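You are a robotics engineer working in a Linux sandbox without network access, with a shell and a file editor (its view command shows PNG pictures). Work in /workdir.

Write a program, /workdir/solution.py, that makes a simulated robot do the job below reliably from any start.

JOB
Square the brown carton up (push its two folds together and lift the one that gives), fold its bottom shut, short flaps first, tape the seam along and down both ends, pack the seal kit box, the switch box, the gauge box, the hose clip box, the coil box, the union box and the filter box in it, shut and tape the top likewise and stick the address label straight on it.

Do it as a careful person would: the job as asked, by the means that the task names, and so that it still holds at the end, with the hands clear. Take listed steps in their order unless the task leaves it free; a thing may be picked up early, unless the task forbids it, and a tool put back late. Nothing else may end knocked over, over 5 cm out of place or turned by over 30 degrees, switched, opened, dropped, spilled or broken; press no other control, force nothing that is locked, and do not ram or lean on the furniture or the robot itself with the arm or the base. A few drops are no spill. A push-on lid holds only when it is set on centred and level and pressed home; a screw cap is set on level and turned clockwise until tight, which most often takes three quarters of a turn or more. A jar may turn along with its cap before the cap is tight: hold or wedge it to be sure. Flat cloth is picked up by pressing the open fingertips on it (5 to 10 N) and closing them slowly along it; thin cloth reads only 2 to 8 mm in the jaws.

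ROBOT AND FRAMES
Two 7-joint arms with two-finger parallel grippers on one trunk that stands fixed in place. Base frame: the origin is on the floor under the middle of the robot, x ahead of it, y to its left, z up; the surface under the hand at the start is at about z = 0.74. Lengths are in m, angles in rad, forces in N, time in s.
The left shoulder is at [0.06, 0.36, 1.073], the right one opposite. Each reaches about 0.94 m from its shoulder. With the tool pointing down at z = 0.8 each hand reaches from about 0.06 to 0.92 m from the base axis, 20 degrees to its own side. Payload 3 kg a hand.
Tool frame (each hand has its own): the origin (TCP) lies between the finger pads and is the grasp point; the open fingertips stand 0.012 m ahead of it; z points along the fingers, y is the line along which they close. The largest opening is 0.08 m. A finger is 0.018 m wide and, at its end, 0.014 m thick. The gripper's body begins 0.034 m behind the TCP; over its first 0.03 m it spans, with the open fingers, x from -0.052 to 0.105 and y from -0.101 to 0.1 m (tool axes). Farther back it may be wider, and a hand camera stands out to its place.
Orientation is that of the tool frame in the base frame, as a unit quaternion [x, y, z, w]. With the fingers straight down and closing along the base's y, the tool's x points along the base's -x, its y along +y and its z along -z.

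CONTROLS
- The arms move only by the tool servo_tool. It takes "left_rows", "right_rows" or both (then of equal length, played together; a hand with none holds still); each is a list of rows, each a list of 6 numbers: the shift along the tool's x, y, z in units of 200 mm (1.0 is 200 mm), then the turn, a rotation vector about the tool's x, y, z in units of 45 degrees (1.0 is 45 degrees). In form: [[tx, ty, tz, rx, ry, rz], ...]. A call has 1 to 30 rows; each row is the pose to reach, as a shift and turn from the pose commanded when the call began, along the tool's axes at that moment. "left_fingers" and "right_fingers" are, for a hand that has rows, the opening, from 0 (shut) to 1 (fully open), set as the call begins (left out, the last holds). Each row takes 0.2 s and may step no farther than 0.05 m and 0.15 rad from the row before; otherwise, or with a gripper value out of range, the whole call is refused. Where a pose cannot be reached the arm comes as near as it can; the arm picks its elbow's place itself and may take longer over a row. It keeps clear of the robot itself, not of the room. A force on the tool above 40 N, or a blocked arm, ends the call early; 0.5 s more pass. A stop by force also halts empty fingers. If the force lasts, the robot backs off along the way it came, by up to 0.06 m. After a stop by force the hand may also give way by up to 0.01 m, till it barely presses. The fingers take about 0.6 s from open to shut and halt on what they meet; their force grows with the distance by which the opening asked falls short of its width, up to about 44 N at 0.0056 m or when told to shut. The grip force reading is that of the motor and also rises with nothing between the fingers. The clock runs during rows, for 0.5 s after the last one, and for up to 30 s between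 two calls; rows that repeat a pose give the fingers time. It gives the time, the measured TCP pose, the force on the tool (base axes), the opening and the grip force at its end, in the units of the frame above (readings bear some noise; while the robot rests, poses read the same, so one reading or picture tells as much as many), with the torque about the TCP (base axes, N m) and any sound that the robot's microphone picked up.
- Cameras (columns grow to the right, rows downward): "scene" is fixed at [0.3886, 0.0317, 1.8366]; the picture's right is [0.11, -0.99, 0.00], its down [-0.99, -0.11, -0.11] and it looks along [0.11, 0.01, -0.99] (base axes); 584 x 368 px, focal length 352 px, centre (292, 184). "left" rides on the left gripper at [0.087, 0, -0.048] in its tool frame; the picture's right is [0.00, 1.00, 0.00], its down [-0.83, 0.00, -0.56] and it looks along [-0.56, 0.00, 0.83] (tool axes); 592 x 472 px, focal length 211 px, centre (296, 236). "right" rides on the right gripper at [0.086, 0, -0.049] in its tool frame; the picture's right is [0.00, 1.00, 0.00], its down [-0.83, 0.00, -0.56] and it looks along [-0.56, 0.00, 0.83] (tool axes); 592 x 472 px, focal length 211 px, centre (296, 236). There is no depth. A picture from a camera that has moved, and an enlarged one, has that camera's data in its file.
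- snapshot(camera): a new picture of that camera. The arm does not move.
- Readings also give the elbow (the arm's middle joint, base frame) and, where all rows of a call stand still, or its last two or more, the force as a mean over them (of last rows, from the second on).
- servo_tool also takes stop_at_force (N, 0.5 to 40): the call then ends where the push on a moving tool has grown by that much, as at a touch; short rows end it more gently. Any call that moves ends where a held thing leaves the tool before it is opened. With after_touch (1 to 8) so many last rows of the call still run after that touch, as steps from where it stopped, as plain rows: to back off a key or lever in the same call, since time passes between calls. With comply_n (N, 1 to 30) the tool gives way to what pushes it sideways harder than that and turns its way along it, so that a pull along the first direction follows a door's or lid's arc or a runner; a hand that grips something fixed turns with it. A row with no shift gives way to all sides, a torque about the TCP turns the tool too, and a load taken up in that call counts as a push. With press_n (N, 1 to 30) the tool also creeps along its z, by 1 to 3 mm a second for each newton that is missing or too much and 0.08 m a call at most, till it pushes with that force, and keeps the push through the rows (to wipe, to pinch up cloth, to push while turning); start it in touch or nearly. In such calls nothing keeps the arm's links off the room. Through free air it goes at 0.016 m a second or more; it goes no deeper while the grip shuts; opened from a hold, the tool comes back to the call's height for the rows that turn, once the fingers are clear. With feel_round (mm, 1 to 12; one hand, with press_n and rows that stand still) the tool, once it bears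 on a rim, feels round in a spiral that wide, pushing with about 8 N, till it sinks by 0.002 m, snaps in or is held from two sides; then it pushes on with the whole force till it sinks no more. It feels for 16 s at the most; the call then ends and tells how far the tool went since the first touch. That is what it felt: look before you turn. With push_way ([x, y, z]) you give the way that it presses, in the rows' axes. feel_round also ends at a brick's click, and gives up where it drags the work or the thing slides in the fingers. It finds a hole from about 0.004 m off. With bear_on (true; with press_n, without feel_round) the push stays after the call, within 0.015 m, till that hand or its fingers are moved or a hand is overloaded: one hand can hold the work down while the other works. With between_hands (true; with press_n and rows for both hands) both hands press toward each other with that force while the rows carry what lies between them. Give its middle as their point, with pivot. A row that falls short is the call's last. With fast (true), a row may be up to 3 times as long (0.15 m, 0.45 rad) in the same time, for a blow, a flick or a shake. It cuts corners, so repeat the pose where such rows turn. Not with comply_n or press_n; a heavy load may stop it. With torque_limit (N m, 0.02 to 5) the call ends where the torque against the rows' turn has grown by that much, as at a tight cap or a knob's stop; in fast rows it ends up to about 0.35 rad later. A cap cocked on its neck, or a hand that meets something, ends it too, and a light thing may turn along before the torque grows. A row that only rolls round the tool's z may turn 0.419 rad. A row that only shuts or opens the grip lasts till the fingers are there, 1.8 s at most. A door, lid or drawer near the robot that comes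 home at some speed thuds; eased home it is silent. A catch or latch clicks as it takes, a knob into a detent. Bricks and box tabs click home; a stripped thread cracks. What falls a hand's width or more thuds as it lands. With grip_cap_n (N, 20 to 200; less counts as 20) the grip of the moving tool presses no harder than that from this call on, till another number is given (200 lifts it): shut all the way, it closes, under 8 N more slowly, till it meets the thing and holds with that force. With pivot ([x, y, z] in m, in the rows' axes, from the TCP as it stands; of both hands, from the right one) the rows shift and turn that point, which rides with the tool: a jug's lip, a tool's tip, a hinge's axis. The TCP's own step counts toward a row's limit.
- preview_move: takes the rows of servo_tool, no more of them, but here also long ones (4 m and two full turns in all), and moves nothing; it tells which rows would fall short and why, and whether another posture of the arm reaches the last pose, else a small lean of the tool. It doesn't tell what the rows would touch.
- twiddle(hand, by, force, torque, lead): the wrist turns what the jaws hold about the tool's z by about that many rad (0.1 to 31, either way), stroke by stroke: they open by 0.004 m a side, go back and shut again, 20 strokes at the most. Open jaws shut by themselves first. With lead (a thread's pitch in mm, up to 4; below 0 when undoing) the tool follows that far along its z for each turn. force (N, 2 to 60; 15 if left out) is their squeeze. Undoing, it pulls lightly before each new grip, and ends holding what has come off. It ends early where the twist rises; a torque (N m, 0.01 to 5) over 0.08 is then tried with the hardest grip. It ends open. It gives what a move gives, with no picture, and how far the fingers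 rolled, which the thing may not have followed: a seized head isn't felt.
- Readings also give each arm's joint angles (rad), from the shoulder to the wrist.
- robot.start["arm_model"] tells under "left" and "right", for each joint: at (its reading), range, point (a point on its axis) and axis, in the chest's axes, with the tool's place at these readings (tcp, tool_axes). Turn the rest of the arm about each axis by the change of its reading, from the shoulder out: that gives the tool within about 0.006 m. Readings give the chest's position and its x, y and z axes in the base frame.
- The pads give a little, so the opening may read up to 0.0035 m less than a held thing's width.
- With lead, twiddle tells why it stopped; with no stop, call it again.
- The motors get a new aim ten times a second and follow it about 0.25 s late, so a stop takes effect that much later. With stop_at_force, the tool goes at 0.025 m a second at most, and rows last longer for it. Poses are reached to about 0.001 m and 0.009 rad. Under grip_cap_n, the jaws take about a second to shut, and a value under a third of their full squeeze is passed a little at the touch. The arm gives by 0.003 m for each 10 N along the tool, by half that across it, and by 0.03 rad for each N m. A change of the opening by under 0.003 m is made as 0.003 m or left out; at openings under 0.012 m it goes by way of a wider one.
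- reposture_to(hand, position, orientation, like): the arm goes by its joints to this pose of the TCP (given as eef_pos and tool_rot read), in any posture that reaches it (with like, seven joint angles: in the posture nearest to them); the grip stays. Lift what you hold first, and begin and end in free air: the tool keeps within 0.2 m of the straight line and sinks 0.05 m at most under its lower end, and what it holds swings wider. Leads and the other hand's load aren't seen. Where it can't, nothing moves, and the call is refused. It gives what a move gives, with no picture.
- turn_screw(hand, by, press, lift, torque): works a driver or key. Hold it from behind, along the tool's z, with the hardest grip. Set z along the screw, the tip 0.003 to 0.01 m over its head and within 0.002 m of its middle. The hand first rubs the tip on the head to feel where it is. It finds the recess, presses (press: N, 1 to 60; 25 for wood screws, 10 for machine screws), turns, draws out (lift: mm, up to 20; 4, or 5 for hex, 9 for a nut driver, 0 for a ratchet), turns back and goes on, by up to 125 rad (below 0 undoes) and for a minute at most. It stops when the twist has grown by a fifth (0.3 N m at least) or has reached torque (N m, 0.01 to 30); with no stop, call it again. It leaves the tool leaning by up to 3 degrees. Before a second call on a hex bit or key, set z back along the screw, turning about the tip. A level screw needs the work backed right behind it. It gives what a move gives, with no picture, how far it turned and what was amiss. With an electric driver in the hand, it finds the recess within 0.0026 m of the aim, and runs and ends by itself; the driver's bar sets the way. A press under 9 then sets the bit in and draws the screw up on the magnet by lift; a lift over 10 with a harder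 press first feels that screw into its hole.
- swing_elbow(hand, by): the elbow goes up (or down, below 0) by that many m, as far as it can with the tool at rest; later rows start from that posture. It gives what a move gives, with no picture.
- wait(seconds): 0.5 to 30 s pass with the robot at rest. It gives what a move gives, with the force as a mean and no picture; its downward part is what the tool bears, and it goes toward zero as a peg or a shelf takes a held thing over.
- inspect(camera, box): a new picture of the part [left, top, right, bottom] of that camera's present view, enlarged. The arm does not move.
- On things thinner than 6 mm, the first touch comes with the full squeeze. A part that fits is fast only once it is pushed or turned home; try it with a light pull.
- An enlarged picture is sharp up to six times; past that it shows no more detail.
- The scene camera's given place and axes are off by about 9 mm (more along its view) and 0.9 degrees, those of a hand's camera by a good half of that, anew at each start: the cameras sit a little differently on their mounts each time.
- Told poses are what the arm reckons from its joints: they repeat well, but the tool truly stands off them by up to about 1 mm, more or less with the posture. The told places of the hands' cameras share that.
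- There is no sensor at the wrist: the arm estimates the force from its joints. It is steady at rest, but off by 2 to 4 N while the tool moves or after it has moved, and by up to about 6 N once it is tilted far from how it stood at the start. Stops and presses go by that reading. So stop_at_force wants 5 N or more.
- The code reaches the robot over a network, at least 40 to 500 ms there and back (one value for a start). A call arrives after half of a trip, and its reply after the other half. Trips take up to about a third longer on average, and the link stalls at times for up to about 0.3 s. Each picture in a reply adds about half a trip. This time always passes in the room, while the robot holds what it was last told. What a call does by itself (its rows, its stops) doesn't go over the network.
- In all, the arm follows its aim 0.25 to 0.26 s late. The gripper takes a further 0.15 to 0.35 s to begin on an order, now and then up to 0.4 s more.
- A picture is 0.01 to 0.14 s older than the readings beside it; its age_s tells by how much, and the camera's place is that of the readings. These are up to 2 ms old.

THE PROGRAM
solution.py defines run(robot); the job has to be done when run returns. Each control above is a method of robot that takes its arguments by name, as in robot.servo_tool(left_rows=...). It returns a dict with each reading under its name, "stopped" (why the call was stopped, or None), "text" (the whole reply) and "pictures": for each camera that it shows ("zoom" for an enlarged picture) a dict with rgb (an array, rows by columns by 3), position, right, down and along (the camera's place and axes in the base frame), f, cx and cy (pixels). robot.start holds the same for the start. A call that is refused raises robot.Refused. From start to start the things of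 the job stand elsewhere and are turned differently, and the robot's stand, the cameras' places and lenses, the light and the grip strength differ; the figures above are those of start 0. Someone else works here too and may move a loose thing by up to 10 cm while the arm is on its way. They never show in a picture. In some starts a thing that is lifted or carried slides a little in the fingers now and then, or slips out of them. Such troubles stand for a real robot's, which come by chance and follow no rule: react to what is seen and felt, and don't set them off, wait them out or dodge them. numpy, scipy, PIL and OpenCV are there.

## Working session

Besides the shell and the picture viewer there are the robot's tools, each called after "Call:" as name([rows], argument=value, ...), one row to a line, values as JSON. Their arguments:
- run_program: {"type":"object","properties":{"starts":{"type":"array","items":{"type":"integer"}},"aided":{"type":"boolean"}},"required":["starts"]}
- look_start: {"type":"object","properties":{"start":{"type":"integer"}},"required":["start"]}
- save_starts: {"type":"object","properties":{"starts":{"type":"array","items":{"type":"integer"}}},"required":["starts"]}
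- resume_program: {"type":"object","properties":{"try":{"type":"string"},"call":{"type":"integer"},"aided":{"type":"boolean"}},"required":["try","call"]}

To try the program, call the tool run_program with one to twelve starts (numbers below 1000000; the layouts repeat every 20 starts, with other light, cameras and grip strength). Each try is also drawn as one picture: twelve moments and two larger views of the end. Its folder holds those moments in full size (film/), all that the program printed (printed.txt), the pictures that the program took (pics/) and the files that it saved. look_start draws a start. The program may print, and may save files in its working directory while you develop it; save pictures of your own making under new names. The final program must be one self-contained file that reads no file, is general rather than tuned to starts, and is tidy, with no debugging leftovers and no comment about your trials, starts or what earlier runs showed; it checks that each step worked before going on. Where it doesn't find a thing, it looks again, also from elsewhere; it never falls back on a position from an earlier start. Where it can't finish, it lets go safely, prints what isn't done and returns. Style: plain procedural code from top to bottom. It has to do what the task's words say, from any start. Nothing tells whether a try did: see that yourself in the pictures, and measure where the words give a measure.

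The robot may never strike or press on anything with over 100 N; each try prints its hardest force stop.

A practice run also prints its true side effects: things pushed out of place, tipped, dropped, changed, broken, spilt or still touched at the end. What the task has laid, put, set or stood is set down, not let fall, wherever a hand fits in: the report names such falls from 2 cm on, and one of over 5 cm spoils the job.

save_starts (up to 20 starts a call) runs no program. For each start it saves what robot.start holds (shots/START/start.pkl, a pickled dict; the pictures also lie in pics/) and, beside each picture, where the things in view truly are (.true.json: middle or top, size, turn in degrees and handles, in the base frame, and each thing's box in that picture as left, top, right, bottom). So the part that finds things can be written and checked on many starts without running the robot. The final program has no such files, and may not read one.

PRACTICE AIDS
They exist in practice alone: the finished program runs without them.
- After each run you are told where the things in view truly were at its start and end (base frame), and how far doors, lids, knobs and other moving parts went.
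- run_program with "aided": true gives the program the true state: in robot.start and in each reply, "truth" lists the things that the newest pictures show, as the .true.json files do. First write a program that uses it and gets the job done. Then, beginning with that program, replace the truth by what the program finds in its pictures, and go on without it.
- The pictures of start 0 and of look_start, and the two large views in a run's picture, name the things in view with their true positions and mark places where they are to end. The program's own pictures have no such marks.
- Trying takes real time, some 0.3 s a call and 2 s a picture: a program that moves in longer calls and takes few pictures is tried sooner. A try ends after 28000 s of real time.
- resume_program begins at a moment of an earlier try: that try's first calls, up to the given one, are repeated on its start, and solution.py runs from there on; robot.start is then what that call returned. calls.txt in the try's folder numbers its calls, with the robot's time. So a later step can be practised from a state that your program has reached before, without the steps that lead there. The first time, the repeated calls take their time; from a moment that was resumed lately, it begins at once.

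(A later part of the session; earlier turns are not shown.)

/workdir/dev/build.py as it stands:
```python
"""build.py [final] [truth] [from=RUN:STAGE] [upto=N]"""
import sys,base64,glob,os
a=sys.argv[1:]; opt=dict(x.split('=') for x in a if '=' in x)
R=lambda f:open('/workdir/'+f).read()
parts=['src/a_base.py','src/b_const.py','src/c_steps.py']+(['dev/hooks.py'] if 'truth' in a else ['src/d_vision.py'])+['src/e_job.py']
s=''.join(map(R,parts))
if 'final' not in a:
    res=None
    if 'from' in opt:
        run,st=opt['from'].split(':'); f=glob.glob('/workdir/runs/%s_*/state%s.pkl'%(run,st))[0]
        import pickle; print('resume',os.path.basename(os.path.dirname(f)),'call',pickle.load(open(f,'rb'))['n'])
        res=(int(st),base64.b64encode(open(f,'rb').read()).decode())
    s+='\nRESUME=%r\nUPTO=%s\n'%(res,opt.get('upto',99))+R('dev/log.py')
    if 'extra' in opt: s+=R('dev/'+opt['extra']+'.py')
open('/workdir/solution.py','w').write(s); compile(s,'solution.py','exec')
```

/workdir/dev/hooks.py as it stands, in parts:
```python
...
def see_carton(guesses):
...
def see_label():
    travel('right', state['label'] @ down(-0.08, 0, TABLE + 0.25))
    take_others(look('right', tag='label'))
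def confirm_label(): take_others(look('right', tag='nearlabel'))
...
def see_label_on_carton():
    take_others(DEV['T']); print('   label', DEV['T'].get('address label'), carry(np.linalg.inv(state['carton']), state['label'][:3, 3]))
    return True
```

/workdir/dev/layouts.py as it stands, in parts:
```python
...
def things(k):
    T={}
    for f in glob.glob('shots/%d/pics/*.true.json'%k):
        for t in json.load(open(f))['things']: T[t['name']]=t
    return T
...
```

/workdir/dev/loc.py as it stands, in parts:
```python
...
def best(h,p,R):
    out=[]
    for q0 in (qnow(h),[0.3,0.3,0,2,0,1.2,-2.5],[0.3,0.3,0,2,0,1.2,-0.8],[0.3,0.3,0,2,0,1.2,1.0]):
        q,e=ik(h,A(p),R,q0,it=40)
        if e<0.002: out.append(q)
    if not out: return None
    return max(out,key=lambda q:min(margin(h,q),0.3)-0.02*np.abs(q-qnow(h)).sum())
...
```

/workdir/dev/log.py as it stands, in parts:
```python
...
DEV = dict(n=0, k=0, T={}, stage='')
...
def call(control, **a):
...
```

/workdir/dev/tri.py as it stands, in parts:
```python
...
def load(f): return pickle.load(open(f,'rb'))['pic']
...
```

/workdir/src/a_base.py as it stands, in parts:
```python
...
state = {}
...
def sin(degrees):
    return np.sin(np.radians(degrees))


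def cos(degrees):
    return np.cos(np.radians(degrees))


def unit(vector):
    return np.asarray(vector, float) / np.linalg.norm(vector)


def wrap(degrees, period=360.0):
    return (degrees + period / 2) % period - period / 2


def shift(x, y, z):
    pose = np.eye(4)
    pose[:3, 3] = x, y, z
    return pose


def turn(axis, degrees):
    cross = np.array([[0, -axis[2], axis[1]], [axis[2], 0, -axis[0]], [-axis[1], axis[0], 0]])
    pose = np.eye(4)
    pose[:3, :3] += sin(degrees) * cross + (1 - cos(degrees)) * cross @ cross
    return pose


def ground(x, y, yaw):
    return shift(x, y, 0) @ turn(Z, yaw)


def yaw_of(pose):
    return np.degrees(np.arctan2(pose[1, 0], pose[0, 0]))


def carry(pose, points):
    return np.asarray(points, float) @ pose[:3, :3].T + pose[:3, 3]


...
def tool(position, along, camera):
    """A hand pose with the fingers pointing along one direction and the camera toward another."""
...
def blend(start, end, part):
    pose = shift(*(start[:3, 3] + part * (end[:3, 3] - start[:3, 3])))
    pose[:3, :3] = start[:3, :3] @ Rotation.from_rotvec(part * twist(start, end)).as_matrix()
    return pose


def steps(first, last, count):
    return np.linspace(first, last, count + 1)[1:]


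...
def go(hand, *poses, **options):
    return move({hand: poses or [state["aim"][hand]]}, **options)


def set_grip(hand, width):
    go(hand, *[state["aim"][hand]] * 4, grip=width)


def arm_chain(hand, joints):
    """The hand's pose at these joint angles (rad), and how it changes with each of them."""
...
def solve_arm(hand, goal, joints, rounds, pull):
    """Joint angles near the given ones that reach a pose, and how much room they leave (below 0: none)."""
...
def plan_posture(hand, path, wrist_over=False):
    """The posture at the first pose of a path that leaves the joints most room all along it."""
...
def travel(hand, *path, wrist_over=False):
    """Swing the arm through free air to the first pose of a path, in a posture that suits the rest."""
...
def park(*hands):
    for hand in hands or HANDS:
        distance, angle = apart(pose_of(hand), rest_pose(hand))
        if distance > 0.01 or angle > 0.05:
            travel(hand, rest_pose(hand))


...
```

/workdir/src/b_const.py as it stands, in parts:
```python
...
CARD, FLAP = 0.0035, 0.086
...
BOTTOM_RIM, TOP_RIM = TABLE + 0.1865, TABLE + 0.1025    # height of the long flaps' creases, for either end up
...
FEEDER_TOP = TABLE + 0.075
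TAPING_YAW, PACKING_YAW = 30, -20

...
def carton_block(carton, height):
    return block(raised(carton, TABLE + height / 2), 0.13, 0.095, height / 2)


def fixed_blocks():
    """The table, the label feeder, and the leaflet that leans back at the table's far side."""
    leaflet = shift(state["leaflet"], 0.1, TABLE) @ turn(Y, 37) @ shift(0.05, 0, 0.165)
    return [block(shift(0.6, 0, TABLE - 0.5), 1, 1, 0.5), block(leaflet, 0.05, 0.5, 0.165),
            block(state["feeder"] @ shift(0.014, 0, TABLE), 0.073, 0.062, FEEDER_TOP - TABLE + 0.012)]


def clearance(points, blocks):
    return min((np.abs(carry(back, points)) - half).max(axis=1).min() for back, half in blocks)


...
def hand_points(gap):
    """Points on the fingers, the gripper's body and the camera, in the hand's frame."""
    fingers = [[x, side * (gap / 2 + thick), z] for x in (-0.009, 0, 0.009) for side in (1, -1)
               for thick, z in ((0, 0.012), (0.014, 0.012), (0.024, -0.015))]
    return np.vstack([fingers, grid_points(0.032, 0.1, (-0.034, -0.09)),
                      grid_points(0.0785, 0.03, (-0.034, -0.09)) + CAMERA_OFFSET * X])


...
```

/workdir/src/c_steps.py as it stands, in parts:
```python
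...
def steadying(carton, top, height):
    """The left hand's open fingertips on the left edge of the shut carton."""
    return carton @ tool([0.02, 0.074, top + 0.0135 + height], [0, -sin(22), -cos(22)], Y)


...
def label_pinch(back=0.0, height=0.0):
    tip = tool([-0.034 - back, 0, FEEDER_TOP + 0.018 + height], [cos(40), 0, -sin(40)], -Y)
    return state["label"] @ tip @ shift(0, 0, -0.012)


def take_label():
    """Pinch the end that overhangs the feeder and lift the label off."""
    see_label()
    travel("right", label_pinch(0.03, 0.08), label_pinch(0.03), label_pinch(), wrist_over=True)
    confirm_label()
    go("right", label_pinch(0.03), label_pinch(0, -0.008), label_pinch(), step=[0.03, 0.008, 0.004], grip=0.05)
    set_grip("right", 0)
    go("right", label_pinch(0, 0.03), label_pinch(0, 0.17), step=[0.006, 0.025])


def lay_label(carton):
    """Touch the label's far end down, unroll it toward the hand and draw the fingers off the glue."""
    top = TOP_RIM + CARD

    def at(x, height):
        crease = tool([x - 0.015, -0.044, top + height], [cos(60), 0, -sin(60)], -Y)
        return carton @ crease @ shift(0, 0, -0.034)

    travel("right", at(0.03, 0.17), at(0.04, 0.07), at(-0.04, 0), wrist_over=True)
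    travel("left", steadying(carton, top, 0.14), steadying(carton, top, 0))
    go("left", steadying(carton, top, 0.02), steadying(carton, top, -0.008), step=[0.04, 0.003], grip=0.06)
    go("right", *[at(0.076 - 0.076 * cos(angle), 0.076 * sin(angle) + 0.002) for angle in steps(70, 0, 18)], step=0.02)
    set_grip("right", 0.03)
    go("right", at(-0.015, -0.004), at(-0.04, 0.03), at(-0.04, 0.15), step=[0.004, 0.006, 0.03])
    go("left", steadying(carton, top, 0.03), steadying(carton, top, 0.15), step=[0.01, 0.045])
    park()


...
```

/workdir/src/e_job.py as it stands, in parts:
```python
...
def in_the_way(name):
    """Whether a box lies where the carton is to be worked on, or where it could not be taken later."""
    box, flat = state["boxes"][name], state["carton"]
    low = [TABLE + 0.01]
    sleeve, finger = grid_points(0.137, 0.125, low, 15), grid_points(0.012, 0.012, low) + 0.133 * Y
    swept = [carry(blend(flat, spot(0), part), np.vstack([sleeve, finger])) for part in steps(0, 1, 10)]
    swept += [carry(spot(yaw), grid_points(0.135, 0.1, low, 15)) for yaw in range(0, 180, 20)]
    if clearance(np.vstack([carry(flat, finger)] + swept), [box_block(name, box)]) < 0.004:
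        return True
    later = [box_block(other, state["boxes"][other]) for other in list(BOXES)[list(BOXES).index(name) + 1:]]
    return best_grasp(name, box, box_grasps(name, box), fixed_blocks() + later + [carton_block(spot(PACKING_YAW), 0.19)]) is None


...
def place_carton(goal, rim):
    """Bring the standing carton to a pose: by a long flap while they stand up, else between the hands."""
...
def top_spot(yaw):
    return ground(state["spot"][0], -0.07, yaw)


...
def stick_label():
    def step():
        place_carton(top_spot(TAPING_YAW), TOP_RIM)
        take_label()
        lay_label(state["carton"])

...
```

```bash
cd /workdir; ls runs/066_start6 | head -40; sed -n 1,80p runs/066_start6/calls.txt | tail -45 | tr '\n' ';'
```

```text
calls.txt
film
film.png
pics
printed.txt
solution.py
state10.pkl
state9.pkl
v384_gun_right.pkl
v386_neargun_right.pkl
v412_carton_left.pkl
v413_carton_right.pkl
v414_carton_scene.pkl
v417_confirm_left.pkl
v418_confirm_right.pkl
v419_confirm_scene.pkl
v427_carton_left.pkl
v428_carton_right.pkl
v429_carton_scene.pkl
v431_label_right.pkl
v433_nearlabel_right.pkl
v441_carton_left.pkl
v442_carton_right.pkl
v443_carton_scene.pkl
36 97.5 s reposture_to;37 97.7 s snapshot;38 97.8 s snapshot;39 98.0 s snapshot;40 101.5 s reposture_to;41 104.0 s reposture_to;42 104.2 s snapshot;43 104.3 s snapshot;44 104.5 s snapshot;45 108.0 s servo_tool;46 110.1 s servo_tool;47 113.9 s servo_tool;48 117.9 s servo_tool;49 119.3 s servo_tool;50 122.2 s reposture_to;51 125.3 s reposture_to;52 125.4 s snapshot;53 125.6 s snapshot;54 125.8 s snapshot;55 128.2 s reposture_to;56 130.1 s reposture_to;57 131.8 s servo_tool;58 137.6 s servo_tool;59 141.2 s wait;60 143.8 s servo_tool;61 145.3 s servo_tool;62 147.4 s reposture_to;63 149.3 s reposture_to;64 149.4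 s snapshot;65 149.7 s snapshot;66 149.8 s snapshot;67 152.7 s reposture_to;68 152.8 s snapshot;69 153.0 s snapshot;70 155.1 s servo_tool;71 157.1 s servo_tool;72 160.3 s servo_tool;73 162.2 s servo_tool;74 163.5 s servo_tool;75 167.6 s reposture_to;76 167.7 s snapshot;77 167.9 s snapshot;78 168.1 s snapshot;79 170.5 s reposture_to;80 176.8 s servo_tool;
```

View /workdir/runs/066_start6/film.png

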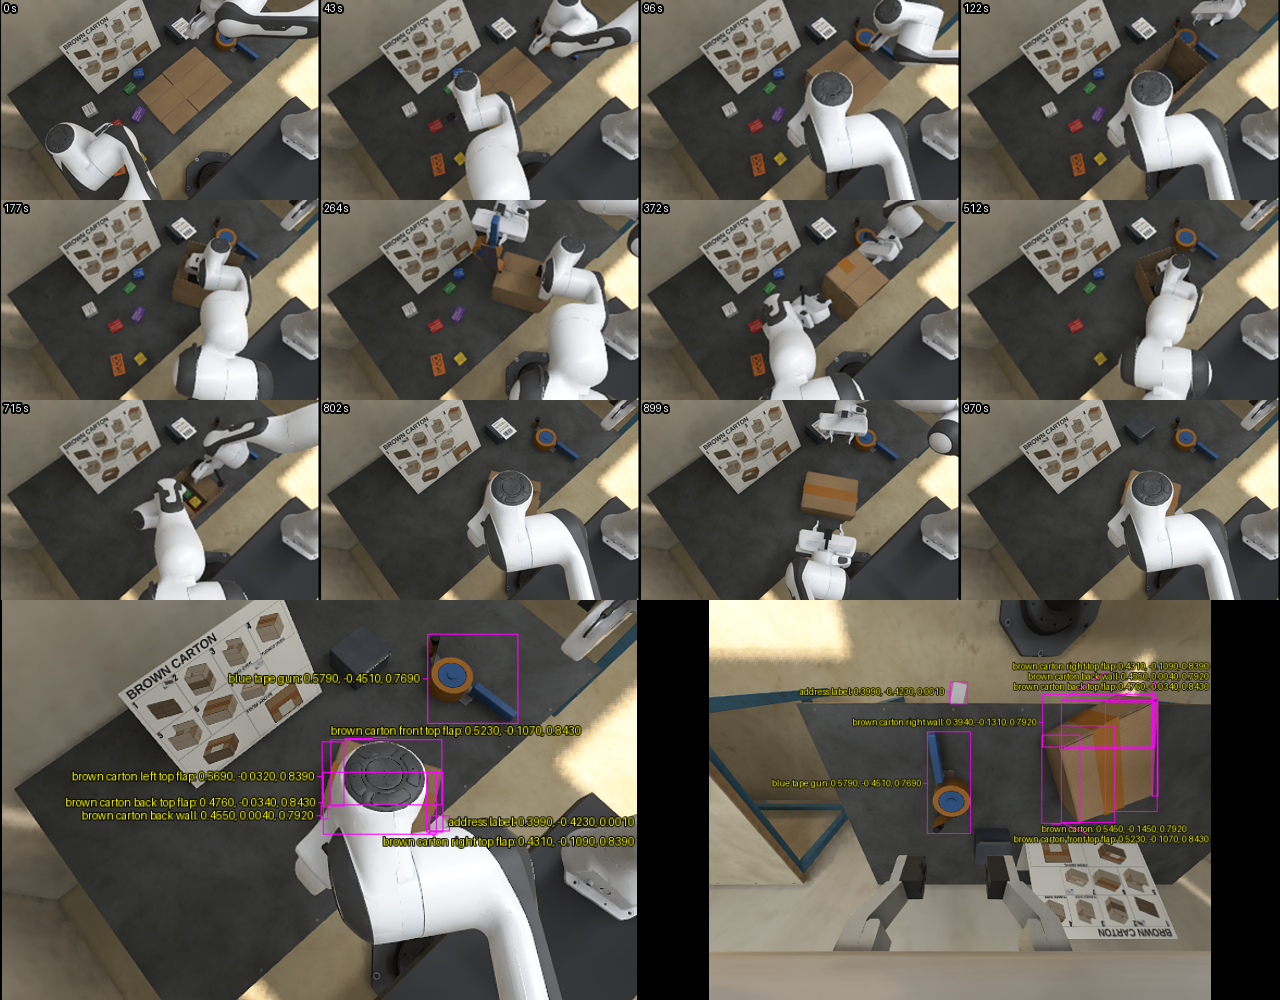

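```bash
cd /workdir; cat > tmp/f3.py <<'EOF'
exec(open('/workdir/dev/o.py').read())
def skeleton(hand,q):
    model,pose=state['arms'][hand],state['chest']; pts=[]
    for p,a,c in zip(model['point'],model['axis'],q-model['at']):
        pts.append(carry(pose,p)); sw=turn(a,np.degrees(c)); sw[:3,3]=p-sw[:3,:3]@p; pose=pose@sw
    T=arm_chain(hand,q)[0]; pts.append(carry(T,[0,0,-0.08])); pts=np.array(pts)
    return np.vstack([np.linspace(a,b,8) for a,b in zip(pts,pts[1:])]),pts
top=TOP_RIM+CARD
for x in (0.48,0.54):
 for y in (-0.07,-0.13):
  for yaw in (30,10,0,-15):
    c=ground(x,y,yaw)
    at=lambda x,h:c@tool([x-0.015,-0.044,top+h],[cos(60),0,-sin(60)],-Y)@shift(0,0,-0.034)
    r,q=plan_posture('right',[at(0.03,0.12),at(0.04,0.07),at(-0.04,0)],True)
    rl,ql=plan_posture('left',[steadying(c,top,0.14),steadying(c,top,0)]); ql=solve_arm('left',steadying(c,top,0),ql,10,0.1)[0]
    if q is None: print(x,y,yaw,'none'); continue
    q2=solve_arm('right',at(0,0),q,10,0.1)[0]
    A_,pa=skeleton('right',q2); B_,pb=skeleton('left',ql)
    print(x,y,yaw,'room %.2f %.2f'%(r,rl),q,'elbow',pa[3],'gap %.3f'%np.linalg.norm(A_[:,None]-B_,axis=2).min())
state['label']=ground(0.79,-0.3,0)
print(plan_posture('right',[label_pinch(0.03,0.08),label_pinch(0.03),label_pinch()],True))
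EOF
python3 tmp/f3.py; python3 - <<'EOF'
import pickle,cv2,numpy as np
ims=[cv2.imdecode(pickle.load(open('/workdir/runs/066_start6/%s.pkl'%n,'rb'))['png'],1) for n in ('v412_carton_left','v413_carton_right','v417_confirm_left','v418_confirm_right')]
cv2.imwrite('/tmp/m.png',np.vstack([np.hstack(ims[:2]),np.hstack(ims[2:])]))
EOF
```

```text
0.48 -0.07 30 room 0.32 0.20 [ 2.32  0.7  -1.73  2.53  1.4   0.58 -2.54] elbow [ 0.07 -0.16  1.33] gap 0.172
0.48 -0.07 10 room 0.18 0.34 [ 0.47 -0.18  0.    2.65 -0.72  0.22 -0.6 ] elbow [ 0.17 -0.31  1.38] gap 0.175
0.48 -0.07 0 room 0.25 0.42 [ 0.46 -0.19  0.05  2.63 -0.8   0.34 -0.34] elbow [ 0.16 -0.31  1.38] gap 0.175
0.48 -0.07 -15 room 0.37 0.45 [ 0.52 -0.2   0.08  2.6  -0.81  0.53 -0.05] elbow [ 0.15 -0.3   1.38] gap 0.175
0.48 -0.13 30 room 0.28 0.27 [ 2.28  0.82 -1.82  2.6   1.5   0.75 -2.7 ] elbow [ 0.03 -0.13  1.3 ] gap 0.175
0.48 -0.13 10 room 0.29 0.36 [ 2.38  0.83 -1.8   2.66  1.35  0.56 -2.2 ] elbow [ 0.03 -0.14  1.32] gap 0.173
0.48 -0.13 0 room 0.19 0.44 [ 0.26 -0.28  0.12  2.75 -0.7   0.24 -0.54] elbow [ 0.15 -0.33  1.38] gap 0.175
0.48 -0.13 -15 room 0.27 0.45 [ 0.43 -0.3   0.02  2.71 -0.83  0.45 -0.15] elbow [ 0.14 -0.32  1.39] gap 0.175
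0.54 -0.07 30 room 0.26 0.29 [ 2.04  0.56 -1.54  2.37  1.3   0.51 -2.54] elbow [ 0.14 -0.18  1.34] gap 0.174
0.54 -0.07 10 room 0.18 0.42 [ 0.3  -0.03  0.12  2.49 -0.62  0.21 -0.74] elbow [ 0.2  -0.31  1.36] gap 0.175
0.54 -0.07 0 room 0.25 0.45 [ 0.31 -0.05  0.14  2.48 -0.75  0.32 -0.44] elbow [ 0.19 -0.31  1.37] gap 0.175
0.54 -0.07 -15 room 0.37 0.45 [ 0.38 -0.06  0.14  2.45 -0.8   0.5  -0.12] elbow [ 0.18 -0.3   1.37] gap 0.175
0.54 -0.13 30 room 0.35 0.35 [ 2.04  0.64 -1.66  2.44  1.41  0.64 -2.71] elbow [ 0.13 -0.18  1.34] gap 0.175
0.54 -0.13 10 room 0.13 0.45 [ 0.14 -0.1   0.18  2.6  -0.43  0.14 -1.  ] elbow [ 0.2  -0.34  1.37] gap 0.175
0.54 -0.13 0 room 0.20 0.45 [ 0.12 -0.12  0.21  2.58 -0.67  0.23 -0.62] elbow [ 0.19 -0.33  1.37] gap 0.175
0.54 -0.13 -15 room 0.31 0.45 [ 0.19 -0.14  0.2   2.56 -0.78  0.41 -0.24] elbow [ 0.18 -0.32  1.38] gap 0.175
(np.float64(0.3796146814349064), array([ 1.29,  1.01, -1.19,  2.04,  2.26,  0.44, -2.97]))
```

View /tmp/m.png

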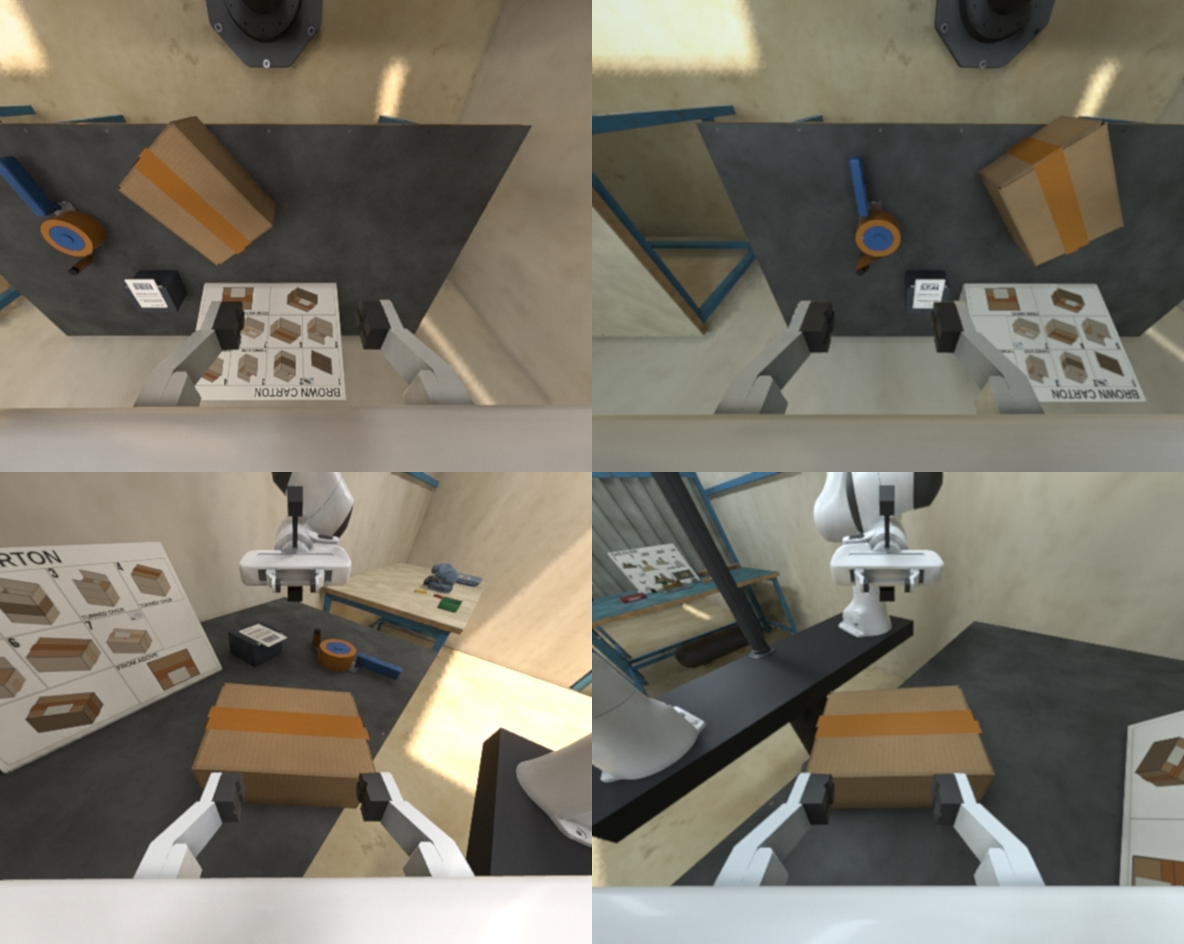

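```bash
cd /workdir; cat > tmp/f3.py <<'EOF'
exec(open('/workdir/dev/o.py').read())
sys.path.insert(0,'dev'); from layouts import things
def skeleton(hand,q):
    model,pose=state['arms'][hand],state['chest']; pts=[]
    for p,a,c in zip(model['point'],model['axis'],q-model['at']):
        pts.append(carry(pose,p)); sw=turn(a,np.degrees(c)); sw[:3,3]=p-sw[:3,:3]@p; pose=pose@sw
    return np.array(pts)
top=TOP_RIM+CARD
for k in range(20):
    L=things(k)['address label']; state['label']=ground(*L['centre'][:2],wrap(L['yaw']+90,180))
    c=ground(0.51,-0.07,-15)
    at=lambda x,h:c@tool([x-0.015,-0.044,top+h],[cos(60),0,-sin(60)],-Y)@shift(0,0,-0.034)
    out=[]
    for seed in ([1.2,1.2,-1.15,1.9,2.5,0.6,-3],[0,0.7,0.1,1.9,-2.2,0.5,0.9],[0.2,0.5,0,2,-0.5,-0.2,-0.8]):
        q,r=solve_arm('right',label_pinch(0.03,0.08),np.array(seed,float),30,0.02)
        path=[label_pinch(0.03,0.08),label_pinch(0.03),label_pinch(),label_pinch(0,0.1),at(0.04,0.1),at(0.04,0.07),at(-0.04,0)]; rs=[r]; q0=q
        for a,b in zip(path,path[1:]):
            rr=9
            for part in steps(0,1,6): q,r=solve_arm('right',blend(a,b,part),q,5,0.05); rr=min(rr,r)
            rs.append(rr)
        out.append('%s pinch %.2f carry %.2f lay %.2f'%(np.round(q0[[2,4,5,6]],1),min(rs[:4]),rs[4],min(rs[5:])))
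    print(k,L['centre'][:2],'%d'%yaw_of(state['label']),*out,sep=' | ')
EOF
python3 tmp/f3.py
```

```text
0 | [0.816, -0.339] | -2 | [-1.1  2.2  0.4 -3. ] pinch 0.35 carry 0.17 lay 0.38 | [ 0.3 -2.4  0.1  0.7] pinch 0.22 carry 0.23 lay 0.37 | [-0.5 -0.3 -0.5 -1.1] pinch 0.01 carry 0.27 lay 0.38
1 | [0.707, -0.284] | 14 | [-1.4  2.3  0.8 -3.2] pinch 0.30 carry 0.31 lay 0.38 | [ 1.  -2.7  0.2  0.6] pinch 0.13 carry 0.16 lay 0.23 | [-0.2 -0.5 -0.6 -1.3] pinch -0.08 carry -0.05 lay -0.04
2 | [0.84, -0.45] | 0 | [-1.1  2.2  0.6 -3.1] pinch 0.39 carry 0.10 lay 0.38 | [ 0.4 -2.5 -0.   0.5] pinch 0.14 carry 0.19 lay 0.34 | [-0.1 -0.6 -0.4 -1.1] pinch 0.05 carry 0.24 lay 0.38
3 | [0.778, -0.44] | 16 | [-1.3  2.2  1.  -3.4] pinch 0.16 carry 0.18 lay 0.38 | [ 0.8 -2.5 -0.1  0.1] pinch 0.06 carry 0.24 lay 0.19 | [ 0.3 -1.2 -0.4 -1. ] pinch 0.05 carry 0.13 lay 0.38
4 | [0.875, -0.305] | 5 | [-1.   2.1  0.4 -3. ] pinch 0.29 carry 0.15 lay 0.38 | [ 0.2 -2.2 -0.1  0.5] pinch 0.12 carry 0.16 lay 0.37 | [-0.2 -0.5 -0.3 -1. ] pinch 0.12 carry 0.30 lay 0.34
5 | [0.69, -0.35] | 0 | [-1.4  2.4  0.7 -3.1] pinch 0.24 carry 0.27 lay 0.38 | [ 0.6 -2.9  0.2  1.1] pinch 0.01 carry 0.25 lay 0.32 | [-0.5 -0.2 -0.6 -1.3] pinch -0.10 carry -0.04 lay -0.04
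6 | [0.79, -0.3] | 0 | [-1.2  2.3  0.4 -3. ] pinch 0.38 carry 0.18 lay 0.38 | [ 0.3 -2.5  0.1  0.8] pinch 0.24 carry 0.24 lay 0.37 | [-0.5 -0.2 -0.5 -1.1] pinch -0.01 carry 0.25 lay 0.39
7 | [0.84, -0.25] | 0 | [-1.   2.1  0.3 -2.8] pinch 0.23 carry 0.15 lay 0.38 | [ 0.1 -2.1  0.1  0.6] pinch 0.20 carry 0.23 lay 0.37 | [-0.6 -0.3 -0.4 -1. ] pinch 0.10 carry 0.35 lay 0.36
8 | [0.751, -0.283] | 8 | [-1.3  2.3  0.6 -3.1] pinch 0.32 carry 0.20 lay 0.38 | [ 0.6 -2.7  0.1  0.9] pinch 0.13 carry 0.27 lay 0.33 | [-0.4 -0.3 -0.6 -1.2] pinch -0.05 carry 0.13 lay 0.38
9 | [0.821, -0.4] | -25 | [-0.8  1.7 -0.1 -2.3] pinch 0.09 carry 0.20 lay 0.38 | [ 0.  -1.8  0.3  0.5] pinch 0.31 carry 0.32 lay 0.37 | [-0.9 -0.  -0.2 -0.8] pinch 0.24 carry 0.44 lay 0.35
10 | [0.798, -0.362] | -35 | [-0.3  2.  -0.6 -2.8] pinch -0.02 carry -0.05 lay -0.04 | [ 0.  -1.6  0.5  0.5] pinch 0.44 carry 0.40 lay 0.37 | [-1.1  0.1 -0.  -0.6] pinch 0.45 carry 0.45 lay 0.33
11 | [0.737, -0.365] | 8 | [-1.4  2.3  0.8 -3.2] pinch 0.33 carry 0.28 lay 0.38 | [ 0.9 -2.7  0.1  0.6] pinch 0.15 carry 0.16 lay 0.23 | [-0.2 -0.5 -0.6 -1.3] pinch -0.06 carry -0.04 lay -0.04
12 | [0.909, -0.309] | -8 | [-0.8  1.7  0.1 -2.5] pinch 0.14 carry 0.23 lay 0.38 | [ 0.  -1.7  0.1  0.2] pinch 0.21 carry 0.26 lay 0.37 | [-0.5 -0.3 -0.2 -0.8] pinch 0.28 carry 0.35 lay 0.32
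13 | [0.69, -0.3] | 0 | [-1.4  2.4  0.6 -3. ] pinch 0.25 carry 0.22 lay 0.38 | [ 0.3 -2.7  0.2  1.1] pinch 0.08 carry 0.26 lay 0.37 | [-0.6 -0.1 -0.6 -1.3] pinch -0.09 carry 0.12 lay 0.38
14 | [0.914, -0.21] | -13 | [-0.9  1.1  0.1 -1.6] pinch 0.30 carry 0.43 lay 0.38 | [ 0.1 -1.5  0.4  0.1] pinch 0.33 carry 0.38 lay 0.37 | [-0.7 -0.2 -0.  -0.6] pinch 0.45 carry 0.26 lay 0.24
15 | [0.79, -0.4] | 0 | [-1.2  2.3  0.6 -3.1] pinch 0.38 carry 0.14 lay 0.38 | [ 0.6 -2.6  0.1  0.7] pinch 0.20 carry 0.25 lay 0.32 | [-0.3 -0.4 -0.5 -1.1] pinch -0.02 carry 0.17 lay 0.38
16 | [0.745, -0.258] | -14 | [-1.1  2.1  0.1 -2.6] pinch 0.18 carry 0.09 lay 0.38 | [ 0.1 -2.   0.4  0.7] pinch 0.33 carry 0.33 lay 0.37 | [-1.   0.1 -0.3 -0.9] pinch 0.12 carry 0.38 lay 0.38
17 | [0.84, -0.25] | 0 | [-1.   2.1  0.3 -2.8] pinch 0.23 carry 0.15 lay 0.38 | [ 0.1 -2.1  0.1  0.6] pinch 0.20 carry 0.23 lay 0.37 | [-0.6 -0.3 -0.4 -1. ] pinch 0.10 carry 0.35 lay 0.36
18 | [0.781, -0.317] | -12 | [-1.1  2.2  0.2 -2.7] pinch 0.26 carry 0.14 lay 0.38 | [ 0.1 -2.1  0.3  0.7] pinch 0.27 carry 0.28 lay 0.37 | [-0.8 -0.  -0.4 -1. ] pinch 0.06 carry 0.32 lay 0.38
19 | [0.79, -0.4] | 0 | [-1.2  2.3  0.6 -3.1] pinch 0.38 carry 0.14 lay 0.38 | [ 0.6 -2.6  0.1  0.7] pinch 0.20 carry 0.25 lay 0.32 | [-0.3 -0.4 -0.5 -1.1] pinch -0.02 carry 0.17 lay 0.38
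```

```bash
cd /workdir; python3 - <<'EOF'
s=open('src/c_steps.py').read()
s=s.replace('''label_pinch(0, 0.17), step=[0.006, 0.025])''','''label_pinch(0, 0.14), step=[0.006, 0.025])''')
s=s.replace('''    travel("right", at(0.03, 0.17), at(0.04, 0.07), at(-0.04, 0), wrist_over=True)''','''    travel("right", at(0.03, 0.15), at(0.04, 0.07), at(-0.04, 0), wrist_over=True)''')
open('src/c_steps.py','w').write(s)
s=open('src/e_job.py').read()
s=s.replace("place_carton(top_spot(TAPING_YAW), TOP_RIM)\n        take_label()","place_carton(top_spot(LABEL_YAW), TOP_RIM)\n        take_label()")
open('src/e_job.py','w').write(s)
s=open('src/b_const.py').read()
s=s.replace("TAPING_YAW, PACKING_YAW = 30, -20","TAPING_YAW, PACKING_YAW, LABEL_YAW = 30, -20, -15")
open('src/b_const.py','w').write(s)
s=open('dev/hooks.py').read()
s=s.replace('''    return True
''','''    p = carry(np.linalg.inv(state['carton']), state['label'][:3, 3])
    L = DEV['T'].get('address label')
    return bool(L) and abs(L['centre'][2] - 0.847) < 0.01 and abs(p[0]) < 0.1 and abs(p[1]) < 0.08
''') if s.rstrip().endswith('return True') else s
open('dev/hooks.py','w').write(s)
EOF
tail -8 dev/hooks.py; grep -n "see_tape" dev/hooks.py
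cat > dev/tour.py <<'EOF'

def peek(h, cam, target, name, half=0.07):
    al = unit(np.array(target) - cam); best = None
    for roll in range(0, 360, 45):
        C = tool(cam, al, (turn(al, roll)[:3, :3] @ unit(np.cross(al, Z + [0.01, 0, 0]))))
        mount = tool([0.0865, 0, -0.0485], [-0.56, 0, 0.83], X)
        P = C @ np.linalg.inv(mount)
        low = carry(P, hand_points(0.08))
        if clearance(low, fixed_blocks() + [carton_block(state['carton'], 0.19 if state['lie'] == 'bottom up' else 0.11)]) < 0.04: continue
        r, q = plan_posture(h, [P])
        if q is not None and (best is None or r - 0.3 * P[2, 2] > best[0]): best = (r - 0.3 * P[2, 2], P)
    if best is None: return print('no peek', name)
    try: travel(h, best[1])
    except Failed as e: return print('peek', e)
    DEV['tag'] = name; w = 211 * half / np.linalg.norm(np.array(target) - cam)
    call('inspect', camera=h, box=[int(296 - w * 1.25), int(236 - w), int(296 + w * 1.25), int(236 + w)])
    park(h)

def tour(tag):
    c = state['carton']; top = (BOTTOM_RIM if state['lie'] == 'bottom up' else TOP_RIM)
    peek('left', carry(c, [0.2, 0.2, top + 0.13]), carry(c, [0.123, 0, top - 0.03]), tag + 'far')
    peek('right', carry(c, [-0.26, -0.17, top + 0.12]), carry(c, [-0.123, 0, top - 0.03]), tag + 'near')
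    peek('left', carry(c, [-0.03, 0.05, top + 0.3]), carry(c, [0, 0, top]), tag + 'top', 0.13)

_press = press_label
def press_label(l):
    _press(l); see_carton({'upright': state['carton']}); see_label_on_carton(); tour('end')
EOF
python3 dev/build.py truth from=066:10 extra=tour
```

```text
    take_others(look('right', tag='label'))
def confirm_label(): take_others(look('right', tag='nearlabel'))
def see_tape(rim): return True
def see_label_on_carton():
    take_others(DEV['T']); print('   label', DEV['T'].get('address label'), carry(np.linalg.inv(state['carton']), state['label'][:3, 3]))
    p = carry(np.linalg.inv(state['carton']), state['label'][:3, 3])
    L = DEV['T'].get('address label')
    return bool(L) and abs(L['centre'][2] - 0.847) < 0.01 and abs(p[0]) < 0.1 and abs(p[1]) < 0.08
111:def see_tape(rim): return True
resume 066_start6 call 414
```

Call:
resume_program(try="066_start6", call=414, aided=true)

```text
start 6: the program ran to its end; ended at 979 s after 56 calls; force stops 0; side effects: none; picture: runs/067_start6/film.png
truly, at the start (base frame, m): brown carton middle [0.56, -0.015, 0.742], turned -90.0 degrees; seal kit box middle [0.486, 0.382, 0.752], turned 154.0 degrees; brown carton inside top [0.515, -0.015, 0.828], turned -90.0 degrees; switch box middle [0.606, 0.164, 0.754], turned -69.0 degrees; gauge box middle [0.777, 0.327, 0.758], turned 170.0 degrees; hose clip box middle [0.631, 0.281, 0.755], turned 81.0 degrees; coil box middle [0.767, 0.029, 0.76], turned 60.0 degrees; union box middle [0.738, 0.112, 0.753], turned 97.0 degrees; filter box middle [0.439, 0.289, 0.759], turned 90.0 degrees; address label middle [0.79, -0.3, 0.815], turned -90.0 degrees; brown carton back top flap middle [0.654, -0.185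, 0.752], turned to 0.0 degrees (shut 90.0, open 0.0); brown carton back wall middle [0.56, -0.185, 0.752], turned to 178.0 degrees (shut 90.0, open 0.0); brown carton back bottom flap middle [0.466, -0.185, 0.752], turned to 0.0 degrees (shut 90.0, open 0.0); label feeder middle [0.816, -0.3, 0.777], turned -90.0 degrees; blue tape gun middle [0.579, -0.453, 0.769], turned 5.0 degrees; brown carton front top flap middle [0.654, -0.015, 0.742], turned to 0.0 degrees (shut 90.0, open 0.0)
truly, at the end (base frame, m): brown carton middle [0.479, -0.153, 0.792], turned 165.0 degrees; address label middle [0.401, -0.38, 1.1], turned 105.0 degrees; brown carton right top flap middle [0.424, -0.047, 0.839], turned to 89.8 degrees (shut 90.0, open 0.0); brown carton back top flap middle [0.509, -0.026, 0.843], turned to 90.1 degrees (shut 90.0, open 0.0); brown carton back wall middle [0.52, 0.016, 0.792], turned to 91.5 degrees (shut 90.0, open 0.0); brown carton right wall middle [0.382, -0.037, 0.792], turned to 88.5 degrees (shut 90.0, open 0.0); brown carton front top flap middle [0.49, -0.111, 0.843], turned to 90.1 degrees (shut 90.0, open 0.0); brown carton left top flap middle [0.575, -0.09, 0.839], turned to 89.8 degrees (shut 90.0, open 0.0); blue tape gun middle [0.579, -0.451, 0.769], turned 5.0 degrees
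truly, parts that move: brown carton back top flap turns from 90 (shut) to 0 (open) degrees: 0 at the start, 0 to 90.3 on the way, 90.1 at the end; brown carton back wall turns from 90 (shut) to 0 (open) degrees: 178 at the start, 91.5 to 178 on the way, 91.5 at the end; brown carton back bottom flap turns from 90 (shut) to 0 (open) degrees: 0 at the start, 0 to 0 on the way, 0 at the end; brown carton front top flap turns from 90 (shut) to 0 (open) degrees: 0 at the start, 0 to 90.3 on the way, 90.1 at the end; brown carton left top flap turns from 90 (shut) to 0 (open) degrees: 88.5 at the start, 88.5 to 90 on the way, 89.8 at the end; brown carton right top flap turns from 90 (shut) to 0 (open) degrees: 88.5 at the start, 88.5 to 90 on the way, 89.8 at the end; brown carton right wall turns from 90 (shut) to 0 (open) degrees: 88.5 at the start, 88.5 to 88.5 on the way, 88.5 at the end; brown carton left wall turns from 90 (shut) to 0 (open) degrees: 88.5 at the start, 88.5 to 88.5 on the way, 88.5 at the end
== stage 10 sticking the label on: call 414 t=891
   seen upright [ 0.499 -0.069] yaw -13.6 rack 88.5 short [89.8, 89.8] long [90.1, 90.1] t=918
      REFUSED reposture_to right [ 0.487 -0.111  1.025]
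While trying to stick the label on: the robot refused a move (it found no way there; nothing moved).
   seen upright [ 0.499 -0.069] yaw -13.6 rack 88.5 short [89.8, 89.8] long [90.1, 90.1] t=943
   label {'name': 'address label', 'centre': [0.399, -0.409, 1.1], 'size': [0.076, 0.114, 0.0], 'yaw': 142.0, 'tilt': 89, 'foot_top_z': [1.037, 1.163]} [-0.017 -0.355  0.   ]
While trying to stick the label on: the right arm cannot reach its place.
   seen upright [ 0.499 -0.069] yaw -13.6 rack 88.5 short [89.8, 89.8] long [90.1, 90.1] t=952
   label {'name': 'address label', 'centre': [0.401, -0.402, 1.099], 'size': [0.076, 0.114, 0.0], 'yaw': 136.0, 'tilt': 90, 'foot_top_z': [1.037, 1.162]} [-0.017 -0.347  0.   ]
While trying to stick the label on: the right arm cannot reach its place.
   seen upright [ 0.499 -0.069] yaw -13.6 rack 88.5 short [89.8, 89.8] long [90.1, 90.1] t=961
   label {'name': 'address label', 'centre': [0.401, -0.394, 1.099], 'size': [0.076, 0.114, 0.0], 'yaw': 125.0, 'tilt': 90, 'foot_top_z': [1.037, 1.162]} [-0.019 -0.34   0.   ]
While trying to stick the label on: a hand fell short of its pose.
   seen upright [ 0.499 -0.069] yaw -13.6 rack 88.5 short [89.8, 89.8] long [90.1, 90.1] t=979
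   label {'name': 'address label', 'centre': [0.401, -0.379, 1.1], 'size': [0.076, 0.114, 0.0], 'yaw': 104.0, 'tilt': 91, 'foot_top_z': [1.035, 1.165]} [-0.023 -0.325  0.   ]
Stopped: could not stick the label on. Not done: sticking the label on.
== end: call 469 t=979
```

```bash
cd /workdir; python3 - <<'EOF'
s=open('src/c_steps.py').read()
a=s.index('def take_label'); b=s.index('def press_label')
s=s[:a]+'''def label_over(carton, x, height):
    """The hand that holds the label steeply over the right flap, the label's crease at x and this height."""
    crease = tool([x - 0.015, -0.044, TOP_RIM + CARD + height], [cos(60), 0, -sin(60)], -Y)
    return carton @ crease @ shift(0, 0, -0.034)


def take_label(carton):
    """Pinch the end that overhangs the feeder and lift the label off."""
    travel("right", label_pinch(0.03, 0.08), label_pinch(0.03), label_pinch(), label_pinch(0, 0.1),
           label_over(carton, 0.05, 0.1), label_over(carton, -0.04, 0), wrist_over=True)
    confirm_label()
    go("right", label_pinch(0.03), label_pinch(0, -0.008), label_pinch(), step=[0.03, 0.008, 0.004], grip=0.05)
    set_grip("right", 0)
    go("right", label_pinch(0, 0.03), label_pinch(0, 0.11), step=[0.006, 0.025])


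def lay_label(carton):
    """Touch the label's far end down, unroll it toward the hand and draw the fingers off the glue."""
    top = TOP_RIM + CARD
    see_label()
    travel("left", steadying(carton, top, 0.14), steadying(carton, top, 0))
    go("left", steadying(carton, top, 0.02), steadying(carton, top, -0.008), step=[0.04, 0.003], grip=0.06)
    take_label(carton)
    go("right", label_over(carton, 0.045, 0.1), step=0.025)
    go("right", *[label_over(carton, 0.076 - 0.076 * cos(angle), 0.076 * sin(angle) + 0.002)
                  for angle in steps(70, 0, 18)], step=0.02)
    set_grip("right", 0.03)
    go("right", label_over(carton, -0.015, -0.004), label_over(carton, -0.04, 0.03), label_over(carton, -0.04, 0.15),
       step=[0.004, 0.006, 0.03])
    go("left", steadying(carton, top, 0.03), shift(0, 0.08, 0) @ steadying(carton, top, 0.15), step=[0.01, 0.045])
    park()


'''+s[b:]
open('src/c_steps.py','w').write(s)
s=open('src/e_job.py').read()
s=s.replace("        take_label()\n","")
open('src/e_job.py','w').write(s)
s=open('dev/tour.py').read()
s+='''
_move = move
def move(paths, **k):
    try: return _move(paths, **k)
    finally:
        if DEV['stage'] == 10 and 'right' in paths:
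            r = state['reply']; print('     ', DEV['n'], r['right_eef_pos'], r['right_ft_force'], r['right_gripper_width'], r['right_joint angles'], r['right_elbow'])
'''
open('dev/tour.py','w').write(s)
EOF
python3 dev/build.py truth from=066:10 extra=tour
```

```text
resume 066_start6 call 414
```

Call:
resume_program(try="066_start6", call=414, aided=true)

```text
start 6: the program ran to its end; ended at 1015 s after 55 calls; force stops 0; side effects: none; picture: runs/068_start6/film.png
truly, at the start (base frame, m): brown carton middle [0.56, -0.015, 0.742], turned -90.0 degrees; seal kit box middle [0.486, 0.382, 0.752], turned 154.0 degrees; brown carton inside top [0.515, -0.015, 0.828], turned -90.0 degrees; switch box middle [0.606, 0.164, 0.754], turned -69.0 degrees; gauge box middle [0.777, 0.327, 0.758], turned 170.0 degrees; hose clip box middle [0.631, 0.281, 0.755], turned 81.0 degrees; coil box middle [0.767, 0.029, 0.76], turned 60.0 degrees; union box middle [0.738, 0.112, 0.753], turned 97.0 degrees; filter box middle [0.439, 0.289, 0.759], turned 90.0 degrees; address label middle [0.79, -0.3, 0.815], turned -90.0 degrees; brown carton back top flap middle [0.654, -0.185, 0.752], turned to 0.0 degrees (shut 90.0, open 0.0); brown carton back wall middle [0.56, -0.185, 0.752], turned to 178.0 degrees (shut 90.0, open 0.0); brown carton back bottom flap middle [0.466, -0.185, 0.752], turned to 0.0 degrees (shut 90.0, open 0.0); label feeder middle [0.816, -0.3, 0.777], turned -90.0 degrees; blue tape gun middle [0.579, -0.453, 0.769], turned 5.0 degrees; brown carton front top flap middle [0.654, -0.015, 0.742], turned to 0.0 degrees (shut 90.0, open 0.0)
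truly, at the end (base frame, m): brown carton middle [0.479, -0.153, 0.792], turned 165.0 degrees; address label middle [0.494, -0.112, 0.845], turned -104.0 degrees; brown carton right top flap middle [0.424, -0.047, 0.839], turned to 89.7 degrees (shut 90.0, open 0.0); brown carton back top flap middle [0.51, -0.026, 0.843], turned to 90.0 degrees (shut 90.0, open 0.0); brown carton back wall middle [0.521, 0.016, 0.792], turned to 91.4 degrees (shut 90.0, open 0.0); brown carton right wall middle [0.383, -0.037, 0.792], turned to 88.6 degrees (shut 90.0, open 0.0); brown carton front top flap middle [0.491, -0.111, 0.843], turned to 90.0 degrees (shut 90.0, open 0.0); brown carton left top flap middle [0.576, -0.09, 0.839], turned to 89.7 degrees (shut 90.0, open 0.0); blue tape gun middle [0.579, -0.451, 0.769], turned 5.0 degrees
truly, parts that move: brown carton back top flap turns from 90 (shut) to 0 (open) degrees: 0 at the start, 0 to 90.1 on the way, 90 at the end; brown carton back wall turns from 90 (shut) to 0 (open) degrees: 178 at the start, 91.4 to 178 on the way, 91.4 at the end; brown carton back bottom flap turns from 90 (shut) to 0 (open) degrees: 0 at the start, 0 to 0 on the way, 0 at the end; brown carton front top flap turns from 90 (shut) to 0 (open) degrees: 0 at the start, 0 to 90.1 on the way, 90 at the end; brown carton left top flap turns from 90 (shut) to 0 (open) degrees: 89.9 at the start, 89.7 to 89.9 on the way, 89.7 at the end; brown carton right top flap turns from 90 (shut) to 0 (open) degrees: 89.9 at the start, 89.7 to 89.9 on the way, 89.7 at the end; brown carton right wall turns from 90 (shut) to 0 (open) degrees: 88.5 at the start, 88.5 to 88.6 on the way, 88.6 at the end; brown carton left wall turns from 90 (shut) to 0 (open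) degrees: 88.5 at the start, 88.5 to 88.6 on the way, 88.6 at the end
8
      436 [0.7467, -0.2997, 0.8415] [-0.5, 4.1, 1.6] 0.0498 [-0.246, 0.702, 0.304, 1.772, -2.581, 0.223, 0.866] [0.322, -0.4, 1.264]
      437 [0.7468, -0.2997, 0.8407] [-0.1, 3.8, 2.4] 0.0003 [-0.25, 0.703, 0.309, 1.772, -2.587, 0.227, 0.869] [0.322, -0.401, 1.263]
      438 [0.7459, -0.2997, 0.9509] [2.2, 4.9, 0.6] 0.0003 [-0.101, 0.48, 0.103, 1.808, -2.285, 0.031, 0.672] [0.2789, -0.3741, 1.315]
      439 [0.5014, -0.1149, 0.9754] [-0.1, 3.4, 0.8] 0.0003 [0.349, -0.08, 0.178, 2.525, -0.883, 0.45, -0.044] [0.1071, -0.3271, 1.3939]
      440 [0.4583, -0.1036, 0.8769] [-0.2, 2.0, 2.0] 0.0003 [0.367, 0.117, 0.197, 2.545, -1.347, 0.403, 0.476] [0.163, -0.3029, 1.3768]
      441 [0.4581, -0.1036, 0.8771] [-0.6, 2.6, 2.0] 0.0302 [0.367, 0.115, 0.197, 2.545, -1.347, 0.403, 0.476] [0.163, -0.3031, 1.3781]
      442 [0.4187, -0.094, 1.0244] [0.4, 4.2, 2.3] 0.0302 [0.576, -0.347, 0.145, 2.658, -0.681, 0.621, -0.093] [0.028, -0.3671, 1.3979]
   seen upright [ 0.5   -0.069] yaw -14.0 rack 88.6 short [89.7, 89.7] long [90.0, 90.0] t=966
   label {'name': 'address label', 'centre': [0.494, -0.112, 0.845], 'size': [0.076, 0.114, 0.0], 'yaw': -104.0, 'tilt': 0, 'foot_top_z': [0.845, 0.845]} [ 0.005 -0.044  0.   ]
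      450 [0.5386, -0.1232, 0.872] [0.3, 0.6, 3.1] 0.0353 [0.463, 0.278, -0.002, 2.281, 0.002, 0.586, 0.702] [0.209, -0.2859, 1.354]
      451 [0.5391, -0.1229, 0.8697] [0.5, 0.7, 1.3] 0.0353 [0.463, 0.284, -0.002, 2.278, 0.002, 0.581, 0.703] [0.2101, -0.2851, 1.3532]
      452 [0.5209, -0.1183, 0.8688] [-1.0, -1.4, 0.6] 0.0353 [0.476, 0.255, 0.005, 2.328, -0.002, 0.56, 0.73] [0.2009, -0.286, 1.3579]
      453 [0.4936, -0.1112, 0.8695] [-0.9, 2.1, 0.9] 0.0353 [0.501, 0.208, 0.019, 2.4, -0.007, 0.536, 0.77] [0.187, -0.289, 1.365]
      454 [0.4667, -0.1048, 0.8691] [-0.1, 2.9, 0.6] 0.0353 [0.524, 0.164, 0.035, 2.468, -0.01, 0.511, 0.812] [0.174, -0.2912, 1.3709]
      455 [0.4496, -0.101, 0.8691] [-0.1, 1.2, 0.8] 0.0353 [0.538, 0.138, 0.049, 2.508, -0.012, 0.497, 0.84] [0.1649, -0.2931, 1.3749]
      456 [0.4493, -0.1009, 1.0071] [0.8, 2.7, 1.0] 0.0353 [0.527, -0.155, 0.059, 2.424, 0.012, 0.874, 0.824] [0.0858, -0.3389, 1.3981]
   seen upright [ 0.5   -0.069] yaw -14.0 rack 88.6 short [89.7, 89.7] long [90.0, 90.0] t=988
   label {'name': 'address label', 'centre': [0.494, -0.112, 0.845], 'size': [0.076, 0.114, 0.0], 'yaw': -104.0, 'tilt': 0, 'foot_top_z': [0.845, 0.845]} [ 0.005 -0.044  0.   ]
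The carton is packed, taped and labelled.
== end: call 469 t=1015
```

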